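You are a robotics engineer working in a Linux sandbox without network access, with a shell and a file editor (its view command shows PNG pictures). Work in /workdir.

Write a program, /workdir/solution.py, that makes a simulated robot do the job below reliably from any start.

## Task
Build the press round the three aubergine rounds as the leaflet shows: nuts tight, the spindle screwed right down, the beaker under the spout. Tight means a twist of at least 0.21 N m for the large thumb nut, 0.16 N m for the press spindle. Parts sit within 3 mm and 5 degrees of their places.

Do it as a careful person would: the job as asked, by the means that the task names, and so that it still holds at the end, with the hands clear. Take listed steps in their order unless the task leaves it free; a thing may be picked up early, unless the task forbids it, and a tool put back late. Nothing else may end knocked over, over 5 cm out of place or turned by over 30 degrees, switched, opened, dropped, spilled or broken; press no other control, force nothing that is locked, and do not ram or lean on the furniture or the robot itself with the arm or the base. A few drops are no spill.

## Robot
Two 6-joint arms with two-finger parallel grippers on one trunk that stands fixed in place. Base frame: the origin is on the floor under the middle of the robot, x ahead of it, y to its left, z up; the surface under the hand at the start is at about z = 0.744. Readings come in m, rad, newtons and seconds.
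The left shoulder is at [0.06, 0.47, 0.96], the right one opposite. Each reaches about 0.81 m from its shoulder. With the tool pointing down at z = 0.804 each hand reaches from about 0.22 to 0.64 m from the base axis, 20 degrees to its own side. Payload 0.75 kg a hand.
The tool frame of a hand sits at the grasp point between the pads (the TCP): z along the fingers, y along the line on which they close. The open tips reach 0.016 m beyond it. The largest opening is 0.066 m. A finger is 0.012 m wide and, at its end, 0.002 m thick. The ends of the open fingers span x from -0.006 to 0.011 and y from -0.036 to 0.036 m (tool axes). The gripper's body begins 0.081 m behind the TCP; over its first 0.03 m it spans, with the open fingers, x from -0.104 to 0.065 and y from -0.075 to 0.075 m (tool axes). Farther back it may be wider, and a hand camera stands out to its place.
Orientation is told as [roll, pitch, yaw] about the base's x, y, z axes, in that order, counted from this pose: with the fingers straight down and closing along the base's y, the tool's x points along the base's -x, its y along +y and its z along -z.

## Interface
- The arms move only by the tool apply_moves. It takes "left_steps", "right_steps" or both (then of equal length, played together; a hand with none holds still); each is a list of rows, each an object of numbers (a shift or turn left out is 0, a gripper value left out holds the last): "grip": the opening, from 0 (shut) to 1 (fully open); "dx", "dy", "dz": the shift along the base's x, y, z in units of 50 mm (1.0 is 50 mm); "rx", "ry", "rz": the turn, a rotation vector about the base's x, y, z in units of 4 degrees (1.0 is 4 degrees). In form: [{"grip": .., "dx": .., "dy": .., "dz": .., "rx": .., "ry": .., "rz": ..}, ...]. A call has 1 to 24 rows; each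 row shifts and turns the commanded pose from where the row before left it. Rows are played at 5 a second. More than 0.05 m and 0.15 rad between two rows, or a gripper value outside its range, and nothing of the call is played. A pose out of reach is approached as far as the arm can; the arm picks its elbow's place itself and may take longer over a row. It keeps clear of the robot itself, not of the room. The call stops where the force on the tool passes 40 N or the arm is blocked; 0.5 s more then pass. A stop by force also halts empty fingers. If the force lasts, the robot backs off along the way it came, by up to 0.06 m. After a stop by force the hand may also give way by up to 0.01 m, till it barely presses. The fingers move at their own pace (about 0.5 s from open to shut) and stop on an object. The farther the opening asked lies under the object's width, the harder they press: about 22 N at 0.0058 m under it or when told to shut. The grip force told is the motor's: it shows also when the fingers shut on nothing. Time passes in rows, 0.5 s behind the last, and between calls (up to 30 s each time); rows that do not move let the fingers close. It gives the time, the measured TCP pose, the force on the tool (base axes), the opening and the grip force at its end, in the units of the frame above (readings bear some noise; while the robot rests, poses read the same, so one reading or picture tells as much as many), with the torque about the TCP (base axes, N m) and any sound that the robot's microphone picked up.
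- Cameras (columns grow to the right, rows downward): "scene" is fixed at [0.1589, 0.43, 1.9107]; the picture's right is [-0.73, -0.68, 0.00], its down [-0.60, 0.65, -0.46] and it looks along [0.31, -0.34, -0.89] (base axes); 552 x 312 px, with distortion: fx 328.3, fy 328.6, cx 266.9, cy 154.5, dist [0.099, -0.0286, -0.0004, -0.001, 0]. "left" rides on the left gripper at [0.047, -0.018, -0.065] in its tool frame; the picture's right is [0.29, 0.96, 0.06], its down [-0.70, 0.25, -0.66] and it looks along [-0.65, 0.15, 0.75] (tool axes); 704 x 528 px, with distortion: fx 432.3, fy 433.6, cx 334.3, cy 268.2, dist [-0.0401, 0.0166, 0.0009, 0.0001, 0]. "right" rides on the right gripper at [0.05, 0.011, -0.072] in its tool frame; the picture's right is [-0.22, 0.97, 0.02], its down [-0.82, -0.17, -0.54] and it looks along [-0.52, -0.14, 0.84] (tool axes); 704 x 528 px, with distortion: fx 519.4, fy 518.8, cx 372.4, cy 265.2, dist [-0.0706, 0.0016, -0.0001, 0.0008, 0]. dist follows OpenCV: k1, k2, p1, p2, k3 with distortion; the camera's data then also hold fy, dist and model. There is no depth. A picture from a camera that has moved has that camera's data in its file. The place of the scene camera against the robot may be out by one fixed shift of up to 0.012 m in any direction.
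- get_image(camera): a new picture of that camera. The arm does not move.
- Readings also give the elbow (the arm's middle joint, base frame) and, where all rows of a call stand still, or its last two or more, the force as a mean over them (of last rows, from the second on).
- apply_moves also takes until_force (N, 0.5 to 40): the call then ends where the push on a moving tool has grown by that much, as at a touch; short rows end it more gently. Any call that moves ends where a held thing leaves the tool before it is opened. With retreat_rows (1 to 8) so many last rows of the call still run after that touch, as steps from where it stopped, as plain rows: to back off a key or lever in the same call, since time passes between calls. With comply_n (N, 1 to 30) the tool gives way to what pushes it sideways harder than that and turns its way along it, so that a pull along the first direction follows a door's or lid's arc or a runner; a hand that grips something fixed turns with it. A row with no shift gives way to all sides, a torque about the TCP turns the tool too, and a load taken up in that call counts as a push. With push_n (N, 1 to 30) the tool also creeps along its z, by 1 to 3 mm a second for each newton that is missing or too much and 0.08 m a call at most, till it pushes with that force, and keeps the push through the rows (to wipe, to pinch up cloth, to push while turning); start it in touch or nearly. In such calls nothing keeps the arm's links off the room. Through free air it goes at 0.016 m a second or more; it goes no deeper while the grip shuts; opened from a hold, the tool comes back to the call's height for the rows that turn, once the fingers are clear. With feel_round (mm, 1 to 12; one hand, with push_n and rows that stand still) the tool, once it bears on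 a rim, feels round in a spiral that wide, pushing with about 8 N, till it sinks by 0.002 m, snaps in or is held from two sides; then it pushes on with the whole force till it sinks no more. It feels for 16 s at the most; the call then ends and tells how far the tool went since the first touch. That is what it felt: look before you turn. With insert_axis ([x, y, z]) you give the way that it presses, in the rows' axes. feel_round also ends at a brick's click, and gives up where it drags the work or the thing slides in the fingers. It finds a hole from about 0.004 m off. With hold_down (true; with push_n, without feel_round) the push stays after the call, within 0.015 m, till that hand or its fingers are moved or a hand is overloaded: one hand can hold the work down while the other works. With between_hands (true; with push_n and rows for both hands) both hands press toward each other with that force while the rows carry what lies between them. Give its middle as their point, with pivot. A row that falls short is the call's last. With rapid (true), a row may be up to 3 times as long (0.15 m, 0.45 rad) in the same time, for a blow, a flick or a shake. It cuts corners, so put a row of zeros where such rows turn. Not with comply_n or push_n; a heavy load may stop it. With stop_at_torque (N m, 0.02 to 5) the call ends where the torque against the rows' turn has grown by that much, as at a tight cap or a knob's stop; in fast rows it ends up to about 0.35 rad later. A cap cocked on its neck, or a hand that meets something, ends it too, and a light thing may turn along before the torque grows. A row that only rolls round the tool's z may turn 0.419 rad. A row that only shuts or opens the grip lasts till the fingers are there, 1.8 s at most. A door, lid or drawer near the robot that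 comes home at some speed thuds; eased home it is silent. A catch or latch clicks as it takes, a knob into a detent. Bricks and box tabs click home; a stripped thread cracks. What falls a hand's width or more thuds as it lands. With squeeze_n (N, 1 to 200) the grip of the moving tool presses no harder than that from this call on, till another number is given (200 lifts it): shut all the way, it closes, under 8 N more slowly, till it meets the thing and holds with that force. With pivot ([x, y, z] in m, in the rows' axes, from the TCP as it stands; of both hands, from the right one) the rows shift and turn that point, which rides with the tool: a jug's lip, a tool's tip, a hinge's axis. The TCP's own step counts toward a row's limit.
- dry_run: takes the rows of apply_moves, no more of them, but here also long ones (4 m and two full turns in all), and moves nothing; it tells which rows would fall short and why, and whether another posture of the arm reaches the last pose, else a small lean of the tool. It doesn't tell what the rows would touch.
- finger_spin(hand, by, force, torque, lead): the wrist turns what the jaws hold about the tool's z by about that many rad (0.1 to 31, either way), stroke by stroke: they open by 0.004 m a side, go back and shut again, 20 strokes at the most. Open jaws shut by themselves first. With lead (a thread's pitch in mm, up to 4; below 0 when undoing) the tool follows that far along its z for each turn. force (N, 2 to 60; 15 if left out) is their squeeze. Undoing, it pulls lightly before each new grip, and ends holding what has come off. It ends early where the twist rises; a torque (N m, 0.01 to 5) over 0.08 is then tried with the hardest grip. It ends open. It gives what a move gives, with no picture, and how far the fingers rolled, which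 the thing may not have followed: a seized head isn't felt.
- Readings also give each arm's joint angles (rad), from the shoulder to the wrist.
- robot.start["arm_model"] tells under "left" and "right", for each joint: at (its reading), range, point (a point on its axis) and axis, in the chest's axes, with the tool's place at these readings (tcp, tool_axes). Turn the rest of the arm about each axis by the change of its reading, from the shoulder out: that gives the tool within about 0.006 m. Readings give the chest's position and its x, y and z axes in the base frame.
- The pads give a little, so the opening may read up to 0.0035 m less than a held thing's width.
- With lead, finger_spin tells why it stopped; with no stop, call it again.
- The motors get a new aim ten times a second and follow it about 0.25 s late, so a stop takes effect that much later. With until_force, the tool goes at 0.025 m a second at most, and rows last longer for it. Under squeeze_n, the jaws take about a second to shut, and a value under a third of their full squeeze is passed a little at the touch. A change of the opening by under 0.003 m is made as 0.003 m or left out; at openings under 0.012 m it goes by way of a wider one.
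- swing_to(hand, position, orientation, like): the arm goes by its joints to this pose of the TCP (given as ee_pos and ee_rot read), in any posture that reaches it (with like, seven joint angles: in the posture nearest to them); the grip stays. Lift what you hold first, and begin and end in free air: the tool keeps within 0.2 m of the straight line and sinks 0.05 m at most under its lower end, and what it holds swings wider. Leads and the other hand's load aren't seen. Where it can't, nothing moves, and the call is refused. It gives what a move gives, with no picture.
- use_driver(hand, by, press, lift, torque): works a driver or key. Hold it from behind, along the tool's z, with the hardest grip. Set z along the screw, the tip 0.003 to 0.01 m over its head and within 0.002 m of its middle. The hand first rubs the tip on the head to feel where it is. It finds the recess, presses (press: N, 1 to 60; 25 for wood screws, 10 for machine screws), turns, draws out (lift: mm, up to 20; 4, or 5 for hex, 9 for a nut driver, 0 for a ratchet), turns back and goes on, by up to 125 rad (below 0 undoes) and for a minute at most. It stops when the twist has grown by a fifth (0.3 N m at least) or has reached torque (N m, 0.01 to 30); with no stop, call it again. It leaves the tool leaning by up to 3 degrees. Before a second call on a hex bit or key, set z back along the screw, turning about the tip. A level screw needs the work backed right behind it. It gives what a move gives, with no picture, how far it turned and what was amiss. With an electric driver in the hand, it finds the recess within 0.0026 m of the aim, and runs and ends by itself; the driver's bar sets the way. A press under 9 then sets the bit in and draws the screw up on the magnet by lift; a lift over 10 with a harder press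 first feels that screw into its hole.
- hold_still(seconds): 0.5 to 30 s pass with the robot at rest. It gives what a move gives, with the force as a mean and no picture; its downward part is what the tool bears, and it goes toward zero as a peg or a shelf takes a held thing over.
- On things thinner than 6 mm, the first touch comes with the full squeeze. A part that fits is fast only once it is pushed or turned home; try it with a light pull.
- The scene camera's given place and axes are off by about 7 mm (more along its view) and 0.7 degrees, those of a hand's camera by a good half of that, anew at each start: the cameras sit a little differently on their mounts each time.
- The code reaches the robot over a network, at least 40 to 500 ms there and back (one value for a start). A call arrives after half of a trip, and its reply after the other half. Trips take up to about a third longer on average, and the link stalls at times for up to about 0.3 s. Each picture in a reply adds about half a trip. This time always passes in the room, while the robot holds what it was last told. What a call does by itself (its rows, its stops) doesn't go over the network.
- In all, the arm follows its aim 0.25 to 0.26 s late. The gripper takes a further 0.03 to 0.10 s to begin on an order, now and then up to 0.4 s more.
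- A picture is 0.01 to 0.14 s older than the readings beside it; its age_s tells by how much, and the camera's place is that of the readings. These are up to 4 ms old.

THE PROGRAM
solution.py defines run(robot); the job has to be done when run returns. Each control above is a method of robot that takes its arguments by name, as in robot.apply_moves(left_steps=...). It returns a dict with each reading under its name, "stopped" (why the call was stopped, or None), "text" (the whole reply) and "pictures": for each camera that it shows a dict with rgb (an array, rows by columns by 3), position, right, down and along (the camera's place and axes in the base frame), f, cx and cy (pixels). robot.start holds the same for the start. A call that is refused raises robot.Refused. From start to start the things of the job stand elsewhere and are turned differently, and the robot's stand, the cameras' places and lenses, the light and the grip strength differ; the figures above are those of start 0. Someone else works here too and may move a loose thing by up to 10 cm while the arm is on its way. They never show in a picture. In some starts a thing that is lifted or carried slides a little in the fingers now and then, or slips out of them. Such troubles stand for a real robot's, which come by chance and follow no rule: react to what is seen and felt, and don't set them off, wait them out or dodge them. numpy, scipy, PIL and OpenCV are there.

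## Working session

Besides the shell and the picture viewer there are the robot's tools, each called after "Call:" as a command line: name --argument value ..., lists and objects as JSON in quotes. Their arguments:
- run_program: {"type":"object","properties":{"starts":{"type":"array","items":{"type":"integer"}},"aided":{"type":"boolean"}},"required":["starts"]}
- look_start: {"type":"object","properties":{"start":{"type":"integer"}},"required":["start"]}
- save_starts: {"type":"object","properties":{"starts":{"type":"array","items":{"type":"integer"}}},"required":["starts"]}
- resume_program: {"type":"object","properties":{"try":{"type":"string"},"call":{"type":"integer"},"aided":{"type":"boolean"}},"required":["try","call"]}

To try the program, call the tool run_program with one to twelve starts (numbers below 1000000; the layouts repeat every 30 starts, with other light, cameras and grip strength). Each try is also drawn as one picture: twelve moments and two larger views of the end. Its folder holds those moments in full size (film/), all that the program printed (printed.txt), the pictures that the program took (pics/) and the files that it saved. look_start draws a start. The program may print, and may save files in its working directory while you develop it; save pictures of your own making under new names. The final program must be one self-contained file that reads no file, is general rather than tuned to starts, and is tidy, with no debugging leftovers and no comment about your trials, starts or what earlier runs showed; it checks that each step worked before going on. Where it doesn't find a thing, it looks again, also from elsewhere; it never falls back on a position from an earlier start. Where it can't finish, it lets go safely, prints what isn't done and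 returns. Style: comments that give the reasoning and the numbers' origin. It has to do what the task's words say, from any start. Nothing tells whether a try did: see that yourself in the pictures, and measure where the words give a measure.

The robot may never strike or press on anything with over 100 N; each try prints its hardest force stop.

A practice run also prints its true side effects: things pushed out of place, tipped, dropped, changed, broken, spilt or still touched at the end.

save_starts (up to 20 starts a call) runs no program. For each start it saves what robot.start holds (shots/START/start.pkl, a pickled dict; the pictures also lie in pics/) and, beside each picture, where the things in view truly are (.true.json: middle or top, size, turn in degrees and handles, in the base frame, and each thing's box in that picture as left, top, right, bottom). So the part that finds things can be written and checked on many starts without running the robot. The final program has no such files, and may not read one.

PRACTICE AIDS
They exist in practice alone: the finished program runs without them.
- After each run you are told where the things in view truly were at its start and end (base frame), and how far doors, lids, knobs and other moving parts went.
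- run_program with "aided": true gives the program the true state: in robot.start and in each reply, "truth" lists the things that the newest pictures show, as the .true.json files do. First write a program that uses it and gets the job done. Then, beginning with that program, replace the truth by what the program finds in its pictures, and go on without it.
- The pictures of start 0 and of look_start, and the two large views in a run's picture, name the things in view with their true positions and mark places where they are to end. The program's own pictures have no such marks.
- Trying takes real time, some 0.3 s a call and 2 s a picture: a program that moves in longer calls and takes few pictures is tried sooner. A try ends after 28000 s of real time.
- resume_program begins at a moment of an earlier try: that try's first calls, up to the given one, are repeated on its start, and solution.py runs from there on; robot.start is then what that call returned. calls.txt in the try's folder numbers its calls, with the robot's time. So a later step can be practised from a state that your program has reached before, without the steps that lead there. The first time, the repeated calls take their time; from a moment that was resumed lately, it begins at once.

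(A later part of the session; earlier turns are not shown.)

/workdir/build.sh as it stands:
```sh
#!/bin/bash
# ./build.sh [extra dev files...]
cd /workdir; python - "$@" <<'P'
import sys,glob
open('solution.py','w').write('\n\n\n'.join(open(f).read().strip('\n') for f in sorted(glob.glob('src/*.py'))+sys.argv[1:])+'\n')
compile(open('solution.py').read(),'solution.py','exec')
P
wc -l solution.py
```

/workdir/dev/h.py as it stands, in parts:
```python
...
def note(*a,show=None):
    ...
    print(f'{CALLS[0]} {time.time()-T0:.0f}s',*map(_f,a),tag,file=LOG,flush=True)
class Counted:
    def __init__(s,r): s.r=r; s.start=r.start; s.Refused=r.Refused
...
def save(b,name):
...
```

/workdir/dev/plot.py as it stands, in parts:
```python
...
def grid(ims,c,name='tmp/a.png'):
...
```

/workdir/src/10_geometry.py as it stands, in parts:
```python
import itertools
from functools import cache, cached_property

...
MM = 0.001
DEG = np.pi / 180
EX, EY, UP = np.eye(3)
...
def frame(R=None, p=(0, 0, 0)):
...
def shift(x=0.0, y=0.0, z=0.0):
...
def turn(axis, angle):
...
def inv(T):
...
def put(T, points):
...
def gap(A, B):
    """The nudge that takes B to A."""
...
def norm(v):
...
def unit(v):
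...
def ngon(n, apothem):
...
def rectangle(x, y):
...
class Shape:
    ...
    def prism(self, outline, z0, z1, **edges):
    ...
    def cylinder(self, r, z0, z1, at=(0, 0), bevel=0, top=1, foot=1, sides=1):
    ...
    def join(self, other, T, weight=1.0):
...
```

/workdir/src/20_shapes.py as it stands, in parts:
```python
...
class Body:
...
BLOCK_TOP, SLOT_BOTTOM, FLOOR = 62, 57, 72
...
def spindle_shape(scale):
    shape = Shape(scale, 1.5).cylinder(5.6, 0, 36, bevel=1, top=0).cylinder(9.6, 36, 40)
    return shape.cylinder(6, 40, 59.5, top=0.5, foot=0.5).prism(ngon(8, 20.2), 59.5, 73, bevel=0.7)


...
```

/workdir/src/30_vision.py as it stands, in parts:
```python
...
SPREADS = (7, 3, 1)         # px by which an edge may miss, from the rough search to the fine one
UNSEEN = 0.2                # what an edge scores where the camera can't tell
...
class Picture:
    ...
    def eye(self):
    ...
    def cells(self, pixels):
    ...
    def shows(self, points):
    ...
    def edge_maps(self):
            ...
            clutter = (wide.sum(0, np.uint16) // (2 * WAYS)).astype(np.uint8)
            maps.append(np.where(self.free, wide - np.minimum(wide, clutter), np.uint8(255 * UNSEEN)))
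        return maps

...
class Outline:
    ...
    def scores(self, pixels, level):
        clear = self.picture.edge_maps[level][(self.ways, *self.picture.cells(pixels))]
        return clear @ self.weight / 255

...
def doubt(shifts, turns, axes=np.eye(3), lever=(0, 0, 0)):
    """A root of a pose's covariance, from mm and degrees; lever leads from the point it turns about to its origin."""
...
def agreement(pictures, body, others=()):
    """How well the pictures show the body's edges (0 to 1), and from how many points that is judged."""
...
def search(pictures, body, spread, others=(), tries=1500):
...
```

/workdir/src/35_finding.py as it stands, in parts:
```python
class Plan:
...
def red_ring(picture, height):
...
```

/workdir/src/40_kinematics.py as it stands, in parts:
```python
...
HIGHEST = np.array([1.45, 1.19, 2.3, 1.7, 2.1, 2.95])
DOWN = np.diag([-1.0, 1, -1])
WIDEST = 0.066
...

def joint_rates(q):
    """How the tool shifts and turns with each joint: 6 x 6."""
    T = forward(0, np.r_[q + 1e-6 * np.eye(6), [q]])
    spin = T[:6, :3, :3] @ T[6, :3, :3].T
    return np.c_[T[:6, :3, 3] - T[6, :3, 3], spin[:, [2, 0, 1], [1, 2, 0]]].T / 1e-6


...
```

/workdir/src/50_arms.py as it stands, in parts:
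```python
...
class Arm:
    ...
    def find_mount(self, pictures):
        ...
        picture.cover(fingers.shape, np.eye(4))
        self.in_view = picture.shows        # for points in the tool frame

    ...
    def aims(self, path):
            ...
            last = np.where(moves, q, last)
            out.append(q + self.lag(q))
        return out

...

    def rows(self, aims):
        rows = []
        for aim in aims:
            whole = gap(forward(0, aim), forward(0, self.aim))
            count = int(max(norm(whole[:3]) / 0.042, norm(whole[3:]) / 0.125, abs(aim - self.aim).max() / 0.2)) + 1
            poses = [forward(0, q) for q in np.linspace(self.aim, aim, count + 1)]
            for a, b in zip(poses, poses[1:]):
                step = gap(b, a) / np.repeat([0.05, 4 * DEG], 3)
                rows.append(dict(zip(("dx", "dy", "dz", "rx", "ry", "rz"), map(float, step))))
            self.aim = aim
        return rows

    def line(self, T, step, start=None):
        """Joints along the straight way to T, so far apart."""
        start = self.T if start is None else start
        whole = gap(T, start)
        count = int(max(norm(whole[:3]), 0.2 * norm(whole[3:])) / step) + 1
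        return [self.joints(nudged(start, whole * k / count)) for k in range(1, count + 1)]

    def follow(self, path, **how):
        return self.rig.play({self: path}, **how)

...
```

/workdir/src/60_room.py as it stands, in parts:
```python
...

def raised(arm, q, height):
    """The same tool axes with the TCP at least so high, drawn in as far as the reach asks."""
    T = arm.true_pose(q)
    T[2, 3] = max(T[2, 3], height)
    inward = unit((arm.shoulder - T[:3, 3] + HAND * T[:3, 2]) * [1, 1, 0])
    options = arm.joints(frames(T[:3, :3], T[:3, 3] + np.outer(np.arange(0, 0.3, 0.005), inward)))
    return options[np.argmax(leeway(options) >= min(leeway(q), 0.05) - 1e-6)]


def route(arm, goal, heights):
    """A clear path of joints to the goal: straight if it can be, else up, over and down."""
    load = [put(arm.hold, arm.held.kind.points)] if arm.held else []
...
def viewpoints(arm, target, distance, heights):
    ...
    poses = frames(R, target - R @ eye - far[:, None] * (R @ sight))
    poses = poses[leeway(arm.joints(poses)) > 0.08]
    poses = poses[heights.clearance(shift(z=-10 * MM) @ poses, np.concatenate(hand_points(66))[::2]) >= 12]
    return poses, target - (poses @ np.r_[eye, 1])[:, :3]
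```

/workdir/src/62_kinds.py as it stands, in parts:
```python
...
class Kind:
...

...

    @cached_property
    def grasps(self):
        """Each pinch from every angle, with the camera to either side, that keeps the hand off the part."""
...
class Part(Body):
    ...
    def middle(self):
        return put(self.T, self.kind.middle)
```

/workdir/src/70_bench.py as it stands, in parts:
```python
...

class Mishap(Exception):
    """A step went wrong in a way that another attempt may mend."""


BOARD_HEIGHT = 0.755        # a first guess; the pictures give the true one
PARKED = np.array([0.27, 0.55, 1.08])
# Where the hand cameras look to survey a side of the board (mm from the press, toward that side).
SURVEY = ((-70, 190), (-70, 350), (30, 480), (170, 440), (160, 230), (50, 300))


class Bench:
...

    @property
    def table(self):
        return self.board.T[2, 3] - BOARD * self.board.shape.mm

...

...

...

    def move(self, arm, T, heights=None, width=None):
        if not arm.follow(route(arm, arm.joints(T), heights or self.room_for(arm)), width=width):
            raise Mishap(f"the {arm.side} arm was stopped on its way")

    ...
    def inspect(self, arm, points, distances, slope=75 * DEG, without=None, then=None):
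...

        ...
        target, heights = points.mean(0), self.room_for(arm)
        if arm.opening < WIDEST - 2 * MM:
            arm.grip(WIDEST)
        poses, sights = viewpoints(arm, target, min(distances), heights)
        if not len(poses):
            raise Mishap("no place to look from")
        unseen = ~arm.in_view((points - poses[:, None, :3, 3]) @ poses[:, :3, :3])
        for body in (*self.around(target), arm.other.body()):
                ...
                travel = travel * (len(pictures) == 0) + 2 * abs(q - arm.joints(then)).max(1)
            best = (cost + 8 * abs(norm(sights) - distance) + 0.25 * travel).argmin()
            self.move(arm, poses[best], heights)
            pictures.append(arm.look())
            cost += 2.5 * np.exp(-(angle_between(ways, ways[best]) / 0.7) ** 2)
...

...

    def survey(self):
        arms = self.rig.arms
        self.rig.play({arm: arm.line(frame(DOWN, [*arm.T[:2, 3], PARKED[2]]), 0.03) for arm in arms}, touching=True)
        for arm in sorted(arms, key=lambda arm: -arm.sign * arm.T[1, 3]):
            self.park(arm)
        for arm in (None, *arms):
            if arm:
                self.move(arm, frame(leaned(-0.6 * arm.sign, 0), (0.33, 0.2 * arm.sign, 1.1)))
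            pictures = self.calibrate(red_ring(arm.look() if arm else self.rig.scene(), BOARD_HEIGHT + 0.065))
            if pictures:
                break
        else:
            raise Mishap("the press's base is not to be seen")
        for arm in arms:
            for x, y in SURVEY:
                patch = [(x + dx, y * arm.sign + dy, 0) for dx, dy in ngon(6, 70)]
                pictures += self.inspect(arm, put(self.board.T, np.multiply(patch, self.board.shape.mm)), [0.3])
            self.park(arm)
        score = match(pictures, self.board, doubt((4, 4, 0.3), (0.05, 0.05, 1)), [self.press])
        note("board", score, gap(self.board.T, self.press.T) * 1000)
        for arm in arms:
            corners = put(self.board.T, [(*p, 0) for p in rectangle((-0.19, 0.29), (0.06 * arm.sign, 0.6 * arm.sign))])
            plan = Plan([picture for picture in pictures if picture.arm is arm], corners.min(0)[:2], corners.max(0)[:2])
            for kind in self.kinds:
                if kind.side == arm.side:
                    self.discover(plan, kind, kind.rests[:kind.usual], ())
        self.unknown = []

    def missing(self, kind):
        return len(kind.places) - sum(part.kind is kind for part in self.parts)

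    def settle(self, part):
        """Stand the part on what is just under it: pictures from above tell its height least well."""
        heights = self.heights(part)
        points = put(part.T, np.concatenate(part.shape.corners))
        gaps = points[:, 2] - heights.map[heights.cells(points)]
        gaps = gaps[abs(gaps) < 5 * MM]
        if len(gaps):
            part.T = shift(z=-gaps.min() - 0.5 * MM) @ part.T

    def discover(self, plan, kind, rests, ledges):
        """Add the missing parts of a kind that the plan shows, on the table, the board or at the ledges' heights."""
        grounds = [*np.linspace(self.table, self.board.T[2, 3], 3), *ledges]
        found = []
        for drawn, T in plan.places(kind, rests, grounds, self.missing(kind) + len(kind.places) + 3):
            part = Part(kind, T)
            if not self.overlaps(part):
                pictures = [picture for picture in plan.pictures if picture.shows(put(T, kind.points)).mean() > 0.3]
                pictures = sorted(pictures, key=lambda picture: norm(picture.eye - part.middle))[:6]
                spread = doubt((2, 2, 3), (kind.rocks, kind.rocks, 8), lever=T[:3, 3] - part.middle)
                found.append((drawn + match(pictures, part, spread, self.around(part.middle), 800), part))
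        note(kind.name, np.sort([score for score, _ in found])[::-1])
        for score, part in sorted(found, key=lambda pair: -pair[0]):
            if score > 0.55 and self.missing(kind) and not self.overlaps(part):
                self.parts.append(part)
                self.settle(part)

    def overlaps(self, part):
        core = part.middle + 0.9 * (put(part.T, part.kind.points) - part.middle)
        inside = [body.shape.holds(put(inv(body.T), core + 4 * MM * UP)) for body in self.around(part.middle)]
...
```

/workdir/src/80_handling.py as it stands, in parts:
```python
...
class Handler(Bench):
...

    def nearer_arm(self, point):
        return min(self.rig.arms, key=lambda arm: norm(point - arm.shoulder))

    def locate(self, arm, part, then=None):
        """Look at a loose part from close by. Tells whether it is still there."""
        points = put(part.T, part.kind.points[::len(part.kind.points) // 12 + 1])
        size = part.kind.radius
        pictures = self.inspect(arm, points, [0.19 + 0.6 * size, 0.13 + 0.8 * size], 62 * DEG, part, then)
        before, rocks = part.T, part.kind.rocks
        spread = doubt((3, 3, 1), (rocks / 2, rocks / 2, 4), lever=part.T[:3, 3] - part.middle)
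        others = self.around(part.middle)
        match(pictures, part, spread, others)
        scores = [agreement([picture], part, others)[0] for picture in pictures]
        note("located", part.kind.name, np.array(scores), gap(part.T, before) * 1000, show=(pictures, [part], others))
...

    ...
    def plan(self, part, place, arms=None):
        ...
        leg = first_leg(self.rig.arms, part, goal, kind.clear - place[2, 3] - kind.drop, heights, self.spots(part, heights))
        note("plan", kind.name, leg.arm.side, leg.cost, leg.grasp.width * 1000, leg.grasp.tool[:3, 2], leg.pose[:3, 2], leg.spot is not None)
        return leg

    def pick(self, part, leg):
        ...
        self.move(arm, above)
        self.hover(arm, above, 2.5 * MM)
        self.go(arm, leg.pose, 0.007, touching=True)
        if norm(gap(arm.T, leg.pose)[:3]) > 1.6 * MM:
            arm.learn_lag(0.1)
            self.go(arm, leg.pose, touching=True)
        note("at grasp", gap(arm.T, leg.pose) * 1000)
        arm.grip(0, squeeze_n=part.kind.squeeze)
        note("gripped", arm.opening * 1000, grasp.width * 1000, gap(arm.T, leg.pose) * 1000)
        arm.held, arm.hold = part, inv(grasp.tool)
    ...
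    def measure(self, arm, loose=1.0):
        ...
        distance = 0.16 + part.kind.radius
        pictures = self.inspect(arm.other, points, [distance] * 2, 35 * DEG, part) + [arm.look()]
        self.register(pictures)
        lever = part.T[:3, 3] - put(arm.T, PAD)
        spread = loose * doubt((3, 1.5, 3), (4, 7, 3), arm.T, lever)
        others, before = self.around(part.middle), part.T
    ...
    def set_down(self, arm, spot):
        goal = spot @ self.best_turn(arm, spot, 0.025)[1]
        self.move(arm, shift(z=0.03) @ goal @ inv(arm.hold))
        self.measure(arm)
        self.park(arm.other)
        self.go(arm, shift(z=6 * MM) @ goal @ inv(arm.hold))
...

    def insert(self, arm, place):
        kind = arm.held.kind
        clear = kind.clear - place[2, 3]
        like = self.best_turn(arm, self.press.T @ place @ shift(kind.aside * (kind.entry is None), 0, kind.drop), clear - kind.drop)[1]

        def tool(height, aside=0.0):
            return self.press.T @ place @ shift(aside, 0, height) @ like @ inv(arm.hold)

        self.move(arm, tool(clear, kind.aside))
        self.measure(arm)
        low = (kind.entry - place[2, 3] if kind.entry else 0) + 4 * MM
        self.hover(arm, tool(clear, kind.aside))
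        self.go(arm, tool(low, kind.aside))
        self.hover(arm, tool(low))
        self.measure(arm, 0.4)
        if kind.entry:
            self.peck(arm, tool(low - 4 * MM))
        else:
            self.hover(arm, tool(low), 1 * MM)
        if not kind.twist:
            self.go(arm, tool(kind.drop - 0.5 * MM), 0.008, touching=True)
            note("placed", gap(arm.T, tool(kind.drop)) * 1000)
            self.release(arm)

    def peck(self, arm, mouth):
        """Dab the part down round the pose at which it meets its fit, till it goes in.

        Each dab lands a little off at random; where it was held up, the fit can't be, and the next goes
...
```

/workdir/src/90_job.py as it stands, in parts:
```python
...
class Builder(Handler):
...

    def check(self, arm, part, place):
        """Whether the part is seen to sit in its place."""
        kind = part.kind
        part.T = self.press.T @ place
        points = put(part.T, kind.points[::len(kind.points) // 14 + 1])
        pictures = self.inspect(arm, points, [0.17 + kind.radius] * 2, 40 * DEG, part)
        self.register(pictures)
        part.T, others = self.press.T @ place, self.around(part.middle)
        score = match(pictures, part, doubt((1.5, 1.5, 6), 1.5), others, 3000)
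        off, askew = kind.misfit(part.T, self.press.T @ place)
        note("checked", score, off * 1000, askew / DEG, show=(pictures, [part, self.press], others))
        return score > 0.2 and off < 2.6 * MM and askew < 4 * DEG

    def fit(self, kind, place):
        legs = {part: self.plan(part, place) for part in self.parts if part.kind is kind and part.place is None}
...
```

View /workdir/tmp/a.png

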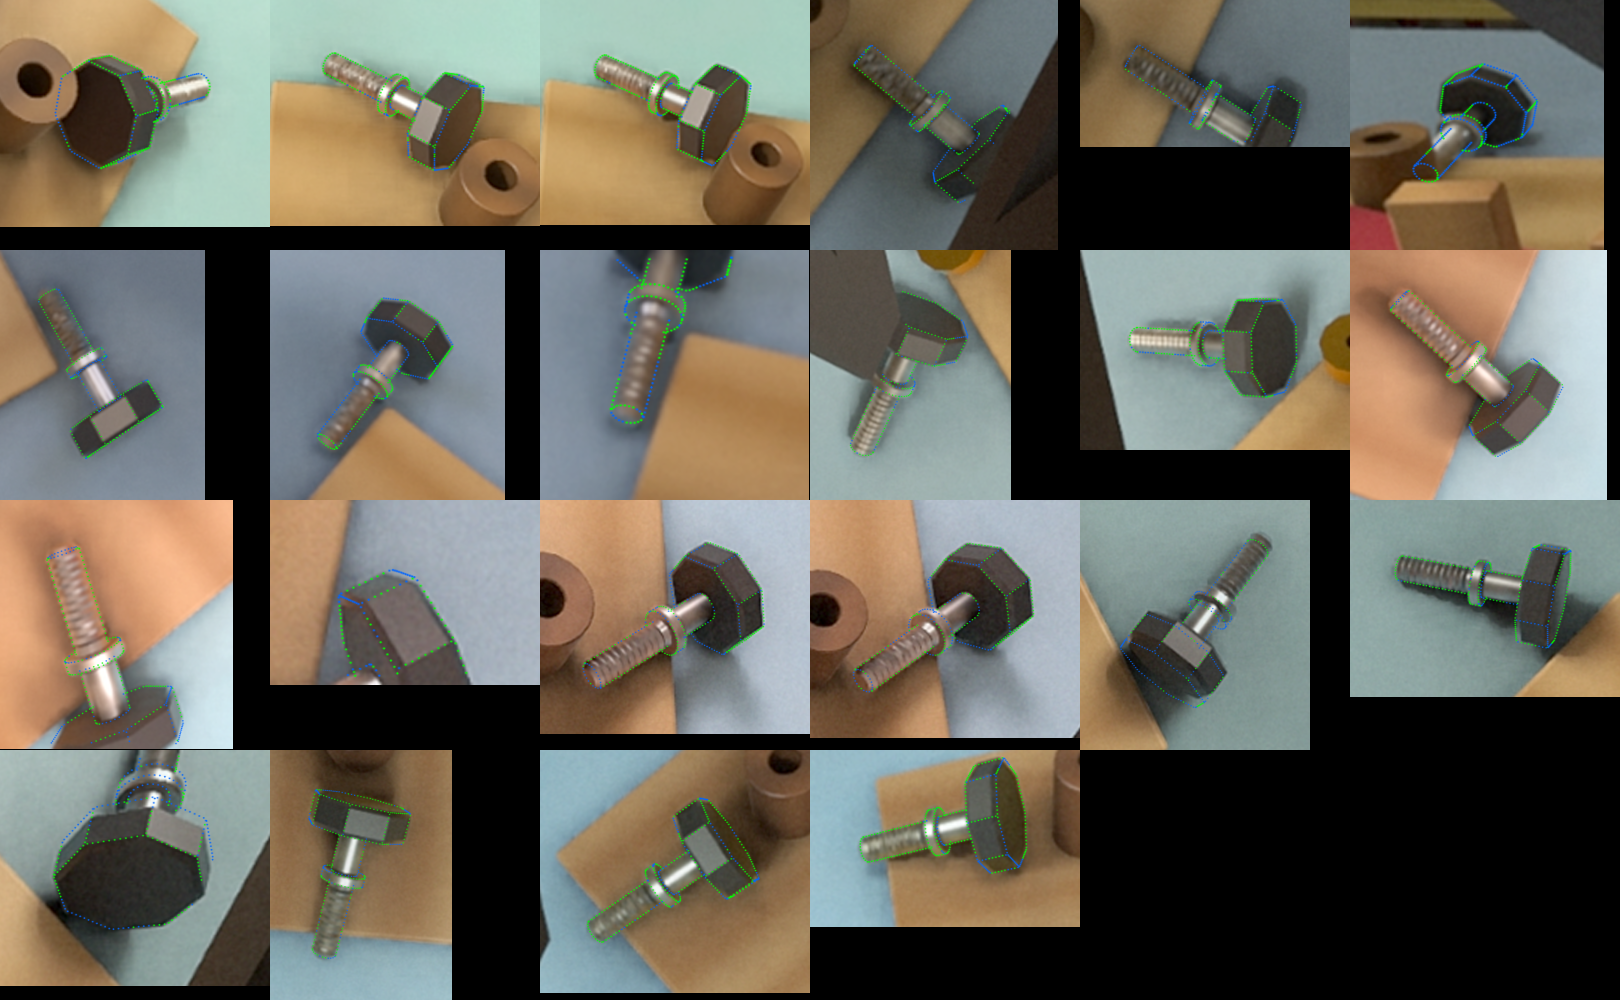

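```bash
cd /workdir && cat > dev/ed.py <<'E'
def sub(f,a,b,n=1):
    import glob
    f=glob.glob(f'/workdir/src/{f}*')[0] if f[0].isdigit() else f
    s=open(f).read(); assert s.count(a)>=1,(f,a); assert n==0 or s.count(a)==n,(f,a,s.count(a)); open(f,'w').write(s.replace(a,b))
def fn(f,name,new):
    """replace def/class `name` (with decorators kept) by new text"""
    import glob,re
    f=glob.glob(f'/workdir/src/{f}*')[0] if f[0].isdigit() else f
    L=open(f).read().split('\n'); idx=[i for i,l in enumerate(L) if re.match(rf'\s*(def|class) {name}\b',l)]; assert len(idx)==1,(name,idx)
    i=idx[0]; ind=len(L[i])-len(L[i].lstrip()); j=i+1
    while j<len(L) and (not L[j].strip() or len(L[j])-len(L[j].lstrip())>ind): j+=1
    while not L[j-1].strip(): j-=1
    new=new.strip('\n')
    if not new:
        while j<len(L) and not L[j].strip(): j+=1
    open(f,'w').write('\n'.join(L[:i]+([new] if new else [])+L[j:]))
E
python - <<'E'
exec(open('dev/ed.py').read())
sub('10','from functools import cache, cached_property','from functools import cache, cached_property, lru_cache')
sub('30','''    @cached_property
    def smooth(self):''','''    @property
    @lru_cache(13)
    def smooth(self):''')
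sub('30','''    @cached_property
    def slopes(self):''','''    @property
    @lru_cache(1)
    def slopes(self):''')
sub('30','''    @cached_property
    def edge_maps(self):''','''    @property
    @lru_cache(13)
    def edge_maps(self):''')
sub('30','''            maps.append(np.where(self.free, wide - np.minimum(wide, clutter), np.uint8(255 * UNSEEN)))
''','''            wide = np.where(self.free, wide - np.minimum(wide, clutter), np.uint8(255 * UNSEEN))
            maps.append(wide[:, ::2, ::2].copy() if spread > 1 else wide)
''')
sub('30','''        clear = self.picture.edge_maps[level][(self.ways, *self.picture.cells(pixels))]
        return clear @ self.weight / 255''','''        rows, columns = (index >> int(SPREADS[level] > 1) for index in self.picture.cells(pixels))
        return self.picture.edge_maps[level][self.ways, rows, columns] @ np.float32(self.weight) / 255''')
sub('20','''cylinder(5.6, 0, 36, bevel=1, top=0).cylinder(9.6, 36, 40)
    return shape.cylinder(6, 40, 59.5, top=0.5, foot=0.5).prism(ngon(8, 20.2), 59.5, 73, bevel=0.7)''','''cylinder(5.6, 0, 35.7, bevel=1, top=0).cylinder(9.6, 35.7, 39.9)
    return shape.cylinder(6, 39.9, 59.3, top=0.5, foot=0.5).prism(ngon(8, 20.2), 59.3, 73.1, bevel=0.3)''')
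sub('40','''DOWN = np.diag''','''STOPS = np.array([[-3, -1.8, 0.25, -3, -1.8, -3.04], [3, 1.215, 3.1, 3, 2.19, 3.04]])
DOWN = np.diag''')
sub('40','''def joint_rates(q):
    """How the tool shifts and turns with each joint: 6 x 6."""
    T = forward(0, np.r_[q + 1e-6 * np.eye(6), [q]])
    spin = T[:6, :3, :3] @ T[6, :3, :3].T
    return np.c_[T[:6, :3, 3] - T[6, :3, 3], spin[:, [2, 0, 1], [1, 2, 0]]].T / 1e-6
''','''def tool_steps(a, b):
    """How the tool shifts and turns from each of the joints a to those of b."""
    A, B = forward(0, a), forward(0, b)
    turns = Rotation.from_matrix(B[..., :3, :3] @ A[..., :3, :3].swapaxes(-1, -2)).as_rotvec()
    return np.c_[(B - A)[:, :3, 3], turns]


def joint_rates(q):
    """How the tool shifts and turns with each joint: 6 x 6."""
    return tool_steps(q, q + 1e-6 * np.eye(6)).T / 1e-6


def row_shares(steps):
    """How much each step takes of what a row may do, 0.05 m and 0.15 rad."""
    return np.maximum(norm(steps[:, :3]) / 0.05, norm(steps[:, 3:]) / 0.15)
''')
sub('50','''            out.append(q + self.lag(q))''','''            out.append(np.clip(q + self.lag(q), *STOPS))''')
fn('50','rows','''
    def rows(self, aims):
        rows = []
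        for aim in aims:
            for count in itertools.count(int(abs(aim - self.aim).max() / 0.25) + 1):
                q = np.linspace(self.aim, aim, count + 1)
                steps = tool_steps(q[:-1], q[1:])
                if row_shares(steps).max() < 0.99:
                    break
            rows += [dict(zip(("dx", "dy", "dz", "rx", "ry", "rz"), step))
                     for step in (steps / np.repeat([0.05, 4 * DEG], 3)).tolist()]
            self.aim = aim
        return rows

    def reset_aim(self):
        """A row that fell short leaves the commanded pose out of reach; swing_to sets it outright."""
        self.aim = np.clip(self.q, LOWEST, HIGHEST)
        T = forward(self.shoulder, self.aim)
        self.rig.call("swing_to", hand=self.side, position=T[:3, 3].tolist(),
                      orientation=Rotation.from_matrix(T[:3, :3] @ DOWN).as_euler("xyz").tolist())
''')
fn('50','play','''
    def play(self, paths, touching=False, **options):
        """Lead arms along joint paths together. Tells whether they got through without a stop."""
        before = {arm: arm.q for arm in paths}
        through = self.send({arm: arm.rows(arm.aims(path)) for arm, path in paths.items()}, **options)
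        for arm in paths:
            trace(arm, paths[arm], touching, through)
            if through and not touching:
                arm.learn_lag(abs(arm.q - before[arm]).max())
        return through

    def send(self, rows, **options):
        length = max(map(len, rows.values()))
        for first in range(0, length, 24):
            reply = self.call("apply_moves", **options, **{
                arm.side + "_steps": (steps + [{"dx": 0.0}] * (length - len(steps)))[first:first + 24]
                for arm, steps in rows.items()})
            if reply["stopped"] or "out of reach" in reply["text"]:
                for arm in rows:
                    arm.aim = arm.q.copy()
                    arm.lag_doubt[:6, :6] += doubt(4, 0.6) ** 2
                    if not reply["stopped"]:
                        note("SHORT", [k + str(v) for k, v in reply.items() if "out of reach" in k])
                        arm.reset_aim()
                return False
        return True
''')
fn('60','sweep','''
def sweep(a, b, pace=0.88):
    """Joints from a to b, a left out, in steps that take that share of a row."""
    q = np.linspace(a, b, 9)
    count = int(max(8 * row_shares(tool_steps(q[:-1], q[1:])).max(), abs(b - a).max() / 0.22) / pace) + 1
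    return np.linspace(a, b, count + 1)[1:]
''')
fn('60','raised','''
def raised(arm, q, height):
    """The TCP at least so high: straight up if the joints allow, else tipped outward or drawn in a little."""
    T = arm.true_pose(q)
    T[2, 3] = max(T[2, 3], height)
    outward, across, _ = about(2, q[0]).T
    tip, draw = (grid.ravel() for grid in np.meshgrid(np.arange(0, 1, 0.04), np.arange(0, 0.3, 0.006)))
    R = Rotation.from_rotvec(np.outer(-tip, across)).as_matrix() @ T[:3, :3]
    options = arm.joints(frames(R, T[:3, 3] - np.outer(draw, outward)))
    return options[(0.15 * tip + draw + 99 * np.maximum(min(leeway(q), 0.03) - leeway(options), 0)).argmin()]
''')
sub('70','''def move(self, arm, T, heights=None, width=None):
        if not arm.follow(route(arm, arm.joints(T), heights or self.room_for(arm)), width=width):''','''def move(self, arm, T, heights=None):
        if leeway(arm.joints(T)) < -0.05:
            raise Mishap(f"the {arm.side} arm cannot reach there")
        if not arm.follow(route(arm, arm.joints(T), heights or self.room_for(arm))):''')
sub('dev/h.py','class Counted:','''TRACE=open('trace.txt','w')
def trace(arm,path,touching,through):
    r=arm.rig.reply
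    print(CALLS[0],f"{r['clock']:.0f}",arm.side[0],len(path),'T' if touching else 'F',int(through),gap(arm.T,arm.true_pose(path[-1]))*1000,'dq',(arm.q-path[-1])*1000,'way',arm.way.astype(int),'q',arm.q,'F',r[arm.side+'_contact_force'],r[arm.side+'_torque'],f'{arm.opening*1000:.1f}',file=TRACE,flush=True)
class Counted:''')
E
sed -n 250,258p runs/016_start0/calls.txt; grep sleeve runs/016_start0/truth.txt | awk '$1>=248 && $1<=258' | grep -v "0.656\|0.552" | cut -c1-170
```

```text
250 523.7 s apply_moves
251 523.7 s get_image
252 527.3 s apply_moves
253 527.4 s get_image
254 527.5 s get_image
255 530.0 s apply_moves
256 532.1 s apply_moves
257 535.5 s apply_moves
258 536.7 s apply_moves
248 {'name': 'post sleeve', 'centre': [0.463, 0.113, 0.961], 'size': [0.024, 0.024, 0.047], 'yaw': 89.0, 'tilt': 0, 'foot_top_z': [0.937, 0.985]}
249 {'name': 'post sleeve', 'centre': [0.463, 0.114, 0.962], 'size': [0.024, 0.024, 0.047], 'yaw': 89.0, 'tilt': 1, 'foot_top_z': [0.939, 0.986]}
250 {'name': 'post sleeve', 'centre': [0.463, 0.114, 0.963], 'size': [0.024, 0.024, 0.047], 'yaw': 89.0, 'tilt': 1, 'foot_top_z': [0.939, 0.986]}
251 {'name': 'post sleeve', 'centre': [0.463, 0.114, 0.963], 'size': [0.024, 0.024, 0.047], 'yaw': 89.0, 'tilt': 1, 'foot_top_z': [0.939, 0.986]}
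252 {'name': 'post sleeve', 'centre': [0.463, 0.114, 0.963], 'size': [0.024, 0.024, 0.047], 'yaw': 89.0, 'tilt': 1, 'foot_top_z': [0.939, 0.986]}
253 {'name': 'post sleeve', 'centre': [0.463, 0.114, 0.963], 'size': [0.024, 0.024, 0.047], 'yaw': 89.0, 'tilt': 1, 'foot_top_z': [0.939, 0.986]}
254 {'name': 'post sleeve', 'centre': [0.463, 0.114, 0.963], 'size': [0.024, 0.024, 0.047], 'yaw': 89.0, 'tilt': 1, 'foot_top_z': [0.939, 0.986]}
255 {'name': 'post sleeve', 'centre': [0.466, 0.113, 0.958], 'size': [0.024, 0.024, 0.047], 'yaw': 88.0, 'tilt': 2, 'foot_top_z': [0.934, 0.982]}
256 {'name': 'post sleeve', 'centre': [0.464, 0.112, 0.947], 'size': [0.024, 0.024, 0.047], 'yaw': 88.0, 'tilt': 2, 'foot_top_z': [0.923, 0.971]}
257 {'name': 'post sleeve', 'centre': [0.465, 0.113, 0.845], 'size': [0.024, 0.024, 0.047], 'yaw': 87.0, 'tilt': 1, 'foot_top_z': [0.821, 0.869]}
258 {'name': 'post sleeve', 'centre': [0.464, 0.112, 0.839], 'size': [0.024, 0.024, 0.047], 'yaw': 83.0, 'tilt': 0, 'foot_top_z': [0.816, 0.863]}
```

```bash
cd /workdir && python - <<'E'
exec(open('dev/ed.py').read())
# ---- bench
sub('70','''            best = (cost + 8 * abs(norm(sights) - distance) + 0.25 * travel).argmin()
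            self.move(arm, poses[best], heights)
''','''            best = (cost + 8 * abs(norm(sights) - distance) + 0.35 * travel + 0.2 * (travel > 0.01)).argmin()
            if abs(q[best] - arm.q).max() > 0.01:
                self.move(arm, poses[best], heights)
''')
sub('70','''        if arm.opening < WIDEST - 2 * MM:
            arm.grip(WIDEST)
''','''        if arm.opening < WIDEST - 2 * MM:
            if heights.clearance(arm.T[None], np.concatenate(hand_points(66)))[0] < 6:
                self.park(arm)
            arm.grip(WIDEST, squeeze_n=200)
''')
sub('60','''    poses = poses[leeway(arm.joints(poses)) > 0.08]
''','''    poses = np.r_[poses[leeway(arm.joints(poses)) > 0.08], [arm.T]]
''')
fn('70','survey','''
    def survey(self):
        arms = self.rig.arms
        self.rig.play({arm: arm.line(frame(DOWN, [*arm.T[:2, 3], PARKED[2]]), 0.03) for arm in arms}, touching=True)
        for arm in sorted(arms, key=lambda arm: -arm.sign * arm.T[1, 3]):
            self.park(arm)
        for arm in (None, *arms):
            if arm:
                self.move(arm, frame(leaned(-0.6 * arm.sign, 0), (0.33, 0.2 * arm.sign, 1.1)))
            pictures = self.calibrate(red_ring(arm.look() if arm else self.rig.scene(), BOARD_HEIGHT + 0.065))
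            if pictures:
                break
        else:
            raise Mishap("the press's base is not to be seen")
        for arm in arms:
            for x, y in SURVEY:
                pictures += self.overlook(arm, put(self.board.T, np.multiply((x, y * arm.sign, 0), self.board.shape.mm)), 1)
            self.park(arm)
        score = match(pictures[-12:], self.board, doubt((4, 4, 0.05), (0.01, 0.01, 1)), [self.press])
        note("board", score, gap(self.board.T, self.press.T) * 1000)
        for arm in arms:
            corners = put(self.board.T, [(*p, 0) for p in rectangle((-0.19, 0.31), (0.06 * arm.sign, 0.6 * arm.sign))])
            plan = Plan([picture for picture in pictures if picture.arm is arm], corners.min(0)[:2], corners.max(0)[:2])
            for kind in self.kinds:
                if kind.side == arm.side:
                    self.discover(plan, kind, kind.rests[:kind.usual], ())
        self.unknown = []

    def overlook(self, arm, point, count):
        return self.inspect(arm, point + np.c_[ngon(6, 0.068), np.zeros(6)], [0.3] * count)

    def nearer_arm(self, point):
        return min(self.rig.arms, key=lambda arm: norm(point - arm.shoulder))

    def hunt(self, kind, near):
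        """Look for a missing part, patch by patch, beginning where it was last known to be."""
        across = [(x, y) for x in (0.3, 0.48, 0.66) for y in self.board.T[1, 3] + np.arange(-0.54, 0.55, 0.18)]
        for centre in [near[:2], *sorted(np.array(across), key=lambda centre: norm(centre - near[:2]))]:
            point = np.r_[centre, self.board.T[2, 3]]
            arm = self.nearer_arm(point)
            self.park(arm.other)
            plan = Plan(self.overlook(arm, point, 3), centre - 0.16 - kind.radius, centre + 0.16 + kind.radius)
            ledges = self.press.T[2, 3] + np.multiply((8.5, 16, FLOOR), self.press.shape.mm)
            self.discover(plan, kind, kind.rests, ())
            self.discover(plan, kind, kind.rests, ledges)
            note("hunted", centre, self.missing(kind), show=(plan.pictures, [p for p in self.parts if p.kind is kind], []))
            if not self.missing(kind):
                return
        raise Mishap(f"a {kind.name} is not to be found")
''')
fn('70','discover','''
    def discover(self, plan, kind, rests, ledges):
        """Add the missing parts of a kind that the plan shows at the ledges' heights, else on the table or the board."""
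        if not self.missing(kind):
            return
        grounds = ledges if len(ledges) else np.linspace(self.table, self.board.T[2, 3], 3)
        drafts = ((drawn, Part(kind, T)) for drawn, T in plan.places(kind, rests, grounds, 80))
        found = []
        for drawn, part in itertools.islice((pair for pair in drafts if not self.overlaps(pair[1])), 2 * self.missing(kind) + 4):
            pictures = [picture for picture in plan.pictures if picture.shows(put(part.T, kind.points)).mean() > 0.3]
            pictures = sorted(pictures, key=lambda picture: norm(picture.eye - part.middle))[:6]
            spread = doubt((2, 2, 3), (kind.rocks, kind.rocks, 8), lever=part.T[:3, 3] - part.middle)
            found.append((drawn + match(pictures, part, spread, self.around(part.middle), 800), part))
        note(kind.name, np.sort([score for score, _ in found])[::-1])
        for score, part in sorted(found, key=lambda pair: -pair[0]):
            if score > (0.55 if kind.black is not None else 0.7) and self.missing(kind) and not self.overlaps(part):
                self.parts.append(part)
                self.settle(part)
''')
sub('70','''class Mishap(Exception):
    """A step went wrong in a way that another attempt may mend."""
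''','''class Mishap(Exception):
    """A step went wrong in a way that another attempt may mend."""


class Lost(Mishap):
    def __init__(self, part):
        super().__init__(f"the {part.kind.name} is not where it was")
        self.part = part
''')
# ---- handling
fn('80','nearer_arm','')
fn('80','hover','''
    def hover(self, arm, T, within=1.8 * MM):
        for _ in range(4):
            miss = gap(arm.T, T)
            if norm(miss[:3]) + 0.05 * norm(miss[3:]) < within:
                break
            self.go(arm, T)

    def follow_part(self, pictures, part, spread):
        """Fit a part's pose. It has mostly stirred very little, but now and then a lot. Tells how well it shows."""
        others, before, fits = self.around(part.middle), part.T, []
        for wider, tries in ((1, 1500), (3, 4000), (8, 8000)):
            part.T = before
            fits.append((match(pictures, part, wider * spread, others, tries) - 0.03 * np.log(wider), part.T))
            if fits[-1][0] > 0.55:
                break
        score, part.T = max(fits, key=lambda fit: fit[0])
        note("followed", part.kind.name, [fit[0] for fit in fits], gap(part.T, before) * 1000, show=(pictures, [part, self.press], others))
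        return score
''')
fn('80','locate','''
    def locate(self, arm, part, then=None):
        """Look at a loose part from close by."""
        size, rocks = part.kind.radius, part.kind.rocks / 3
        pictures = self.inspect(arm, part.sample(), [0.19 + 0.6 * size, 0.13 + 0.8 * size], 62 * DEG, part, then)
        spread = doubt((2, 2, 0.7), (rocks, rocks, 3), lever=part.T[:3, 3] - part.middle)
        if self.follow_part(pictures, part, spread) < 0.3:
            raise Lost(part)
        self.settle(part)
''')
sub('62','''        return put(self.T, self.kind.middle)''','''        return put(self.T, self.kind.middle)

    def sample(self):
        """A dozen points spread over the part."""
        return put(self.T, np.random.default_rng(0).permutation(self.kind.points)[:12])''')
sub('80','''        note("plan", kind.name, leg.arm.side, leg.cost, leg.grasp.width * 1000, leg.grasp.tool[:3, 2], leg.pose[:3, 2], leg.spot is not None)
''','')
sub('80','''        self.hover(arm, above, 2.5 * MM)
        self.go(arm, leg.pose, 0.007, touching=True)
''','''        self.hover(arm, above, 2.5 * MM)
        note("plan", part.kind.name, arm.side, leg.cost, grasp.width * 1000, grasp.tool[:3, 2], leg.pose[:3, 2], leg.spot is not None)
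        score, count = agreement([arm.look()], part, self.around(part.middle))
        note("glance", score, count)
        if count > 12 and score < 0.05:
            raise Lost(part)
        self.go(arm, leg.pose, 0.007, touching=True)
''')
sub('80','''        score, count = agreement([arm.look()], part, self.around(part.middle))
        note("glance", score, count)
        if count > 12 and score < 0.05:''','''        glance, seen = [arm.look()], Body(part.shape, part.T)
        others = [body for body in self.around(part.middle) if body is not part]
        search(glance, seen, doubt(1, 0.5), others, 400)
        score, count = agreement(glance, seen, others)
        note("glance", score, count)
        if count > 15 and score < 0.15:''')
fn('80','measure','''
    def measure(self, arm):
        """See how the held part sits, with the other hand's camera from two sides and with its own."""
        part = arm.held
        points = part.sample()
        # The picture has to show what lies just under the part, too.
        points = np.r_[points, points[np.argsort(points[:, 2])[:4]] - 3 * MM * UP]
        pictures = self.inspect(arm.other, points, [0.16 + part.kind.radius] * 2, 35 * DEG, part) + [arm.look()]
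        self.register(pictures)
        spread = doubt((1.3, 0.9, 1.3), (1, 2, 1), arm.T, part.T[:3, 3] - put(arm.T, PAD))
        if self.follow_part(pictures, part, spread) < 0.25:
            raise Mishap(f"the {part.kind.name} is not seen in the fingers")
        arm.hold = inv(arm.T) @ part.T
''')
sub('80','''        self.move(arm, shift(z=0.03) @ goal @ inv(arm.hold))
        self.measure(arm)
''','''        self.move(arm, shift(z=0.03) @ goal @ inv(arm.hold))
        self.measure(arm, at_press=False)
''')
sub('80','def measure(self, arm):','def measure(self, arm, at_press=True):')
sub('80','''+ [arm.look()]
        self.register(pictures)
''','''+ [arm.look()]
        if at_press:
            self.register(pictures)
''')
fn('80','insert','''
    def insert(self, arm, place):
        kind = arm.held.kind
        clear = kind.clear - place[2, 3]
        like = self.best_turn(arm, self.press.T @ place @ shift(kind.aside * (kind.entry is None), 0, kind.drop), clear - kind.drop)[1]

        def tool(height, aside=0.0):
            return self.press.T @ place @ shift(aside, 0, height) @ like @ inv(arm.hold)

        self.move(arm, tool(clear, kind.aside))
        self.measure(arm)
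        low = (kind.entry - place[2, 3] if kind.entry else 0) + 4 * MM
        self.hover(arm, tool(clear, kind.aside))
        self.go(arm, tool(low, kind.aside), 0.016)
        if kind.entry:
            if clear - low > 0.012:
                self.hover(arm, tool(low), 2.5 * MM)
                self.measure(arm)
            if kind.twist:
                return self.screw(arm, place, tool(low - 4 * MM))
            self.peck(arm, tool(low - 4 * MM))
        else:
            self.hover(arm, tool(low), 1.3 * MM)
        self.go(arm, tool(kind.drop - 0.5 * MM), 0.01, touching=True)
        note("placed", gap(arm.T, tool(kind.drop)) * 1000)
        self.release(arm)
''')
s=open('src/80_handling.py').read()+'''
    def push_press(self):
        """Push the press back to where it stood, holding it by its spout."""
        for _ in range(3):
            step = (self.board.T - self.press.T)[:3, 3] * [1, 1, 0]
            if norm(step) < 25 * MM:
                return
            step -= 15 * MM * unit(step)
            grips = {arm: self.handhold(arm, (-74, 0, 52), [0], step) for arm in self.rig.arms}
            arm = min(grips, key=lambda arm: grips[arm][0])
            note("push", arm.side, grips[arm][0], grips[arm][1][:3, 2])
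            self.park(arm.other)
            self.slide_press({arm: grips[arm][1]}, step)
        raise Mishap("the press does not slide back")
'''
open('src/80_handling.py','w').write(s)
# ---- job
fn('90','check','''
    def check(self, arm, part, place):
        """Whether the part is seen to sit in its place."""
        kind = part.kind
        part.T = self.press.T @ place
        pictures = self.inspect(arm, part.sample(), [0.17 + kind.radius] * 2, 40 * DEG, part)
        self.register(pictures)
        part.T = self.press.T @ place
        if self.follow_part(pictures, part, doubt((1, 1, 2.5), 0.8, lever=part.T[:3, 3] - part.middle)) < 0.25:
            raise Lost(part)
        off, askew = kind.misfit(part.T, self.press.T @ place)
        note("checked", off * 1000, askew / DEG)
        return off < 2.6 * MM and askew < 4 * DEG
''')
fn('90','fit','''
    def fetch(self, kind, place):
        """Get a part of this kind into a hand that can fit it."""
        loose = [part for part in self.parts if part.kind is kind and part.place is None]
        if not loose:
            self.hunt(kind, put(self.board.T, [0.12, 0.35 if kind.side == "left" else -0.3, 0]))
            loose = self.parts[-1:]
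        # One that has come to lie in the press is in the way of any other.
        strays = [part for part in loose if norm((part.middle - self.press.T[:3, 3])[:2]) < 0.1]
        legs = {part: self.plan(part, place) for part in strays or loose}
        part = min(legs, key=lambda part: legs[part].cost)
        leg = legs[part]
        for _ in range(4):
            self.park(leg.arm.other)
            self.locate(leg.arm, part, leg.pose)
            leg = self.plan(part, place)
            if leg.cost > HOPELESS:
                raise Mishap(f"no hand can take the {kind.name} to its place")
            self.park(leg.arm.other)
            self.pick(part, leg)
            if leg.spot is None:
                return leg.arm
            self.set_down(leg.arm, leg.spot)
            leg = self.plan(part, place)
        raise Mishap(f"the {kind.name} does not come into a good grip")

    def fit(self, kind, place):
        arm = self.fetch(kind, place)
        part = arm.held
        self.insert(arm, place)
        self.park(arm)
        if not self.check(arm.other, part, place):
            raise Mishap(f"the {kind.name} does not sit in its place")
        part.place = place

    def recover(self, lost):
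        """Get the hands empty and clear, and find what has gone astray."""
        for arm in self.rig.arms:
            part = arm.held
            if part and arm.opening < 1.2 * MM:
                lost, arm.held = part, None
            elif part:
                top = max(self.press.T[2, 3] + part.kind.clear - put(part.T, part.kind.points)[:, 2].min(), 0)
                if norm((part.middle - self.press.T[:3, 3])[:2]) < 0.1:
                    arm.go(shift(z=top) @ arm.T, touching=True)
                self.park(arm.other)
                spots = self.spots(part, self.heights(part))
                self.set_down(arm, min(spots, key=lambda spot: self.best_turn(arm, spot, 0.025)[0]))
        if lost in self.parts:
            self.parts.remove(lost)
        for arm in self.rig.arms:
            self.park(arm)
        if lost:
            self.hunt(lost.kind, lost.middle)

    def persist(self, step, *arguments):
        trouble = None
        for _ in range(4):
            try:
                if trouble:
                    self.recover(getattr(trouble, "part", None))
                return step(*arguments)
            except Mishap as mishap:
                note("MISHAP", mishap, traceback.format_exc().split("\\n")[-6:-3])
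                trouble = mishap
        raise trouble
''')
E
cat > dev/r1.py <<'E'
def screw(self,arm,place,mouth):
    part=arm.held; axis=self.press.T@place; ob=arm.other
    def pose(a,z): return axis@turn(UP,a*DEG)@shift(z=z*MM)@inv(axis)@mouth
    ok=lambda a: leeway(arm.joints(pose(a,4)))>0.01
    A=[0,0]
    for i,s in enumerate((1,-1)):
        while abs(A[i])<45 and ok(A[i]+15*s): A[i]+=15*s
    if (A[0]-A[1])%30: A[0]-=15
    def log(w,a,pic=False):
        r=self.rig.reply
        note(w,gap(arm.T,pose(a,0))*1000,r[arm.side+'_contact_force'],r[arm.side+'_torque'],arm.opening*1000,show=([ob.look()],[self.press],self.parts) if pic else None)
    def run(L,**k): arm.follow([arm.joints(pose(a,z)) for a,z in L],**k)
    note('range',A)
    run([(a,4) for a in np.linspace(0,A[0],8)]); self.hover(arm,pose(A[0],4),1.0*MM)
    run([(A[0],z) for z in (3,2,1,0,-1,-3,-5,-5)],touching=True); log('down',A[0],1)
    for k in range(8):
        z=gap(arm.T,mouth)[2]/MM
        run([(a,z-3) for a in np.linspace(A[0],A[1],14)],touching=True); log('turned',A[1],k in(0,3,7))
        z=gap(arm.T,mouth)[2]/MM; w=arm.opening
        if k in (0,4):
            run([(A[1],z+d) for d in (0,2,4,4)],touching=True); log('pulled',A[1])
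            run([(A[1],z+d) for d in (2,0,-2,-2)],touching=True); log('pushed',A[1])
        arm.grip(w+8*MM); arm.held=None
        run([(a,z) for a in np.linspace(A[1],A[0],14)]); log('back',A[0],k==0)
        arm.grip(0)
    raise RuntimeError('experiment over')
Handler.screw=screw
def run(robot):
    b=Builder(Rig(Counted(robot)))
    try:
        b.survey(); save(b,'survey')
        b.pull_press(90*b.press.shape.mm); save(b,'slid')
        for k in b.kinds[:7]:
            for i,pl in enumerate(b.order(k)):
                b.persist(b.fit,k,pl); save(b,k.name.split()[-1]+str(i))
    except Exception as e:
        note(traceback.format_exc()); print(repr(e)); save(b,'end')
E
python - <<'E'
exec(open('/workdir/dev/ed.py').read())
sub('50','''        self.in_view = picture.shows        # for points in the tool frame''','''        self.view = picture         # tells which points of the tool frame the camera sees''')
sub('70','arm.in_view(','arm.view.shows(')
E
./build.sh dev/h.py dev/r1.py; (while true; do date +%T; free -m | sed -n 2p; uptime; sleep 60; done > tmp/mem.txt 2>&1 &)
```

```text
1945 solution.py
```

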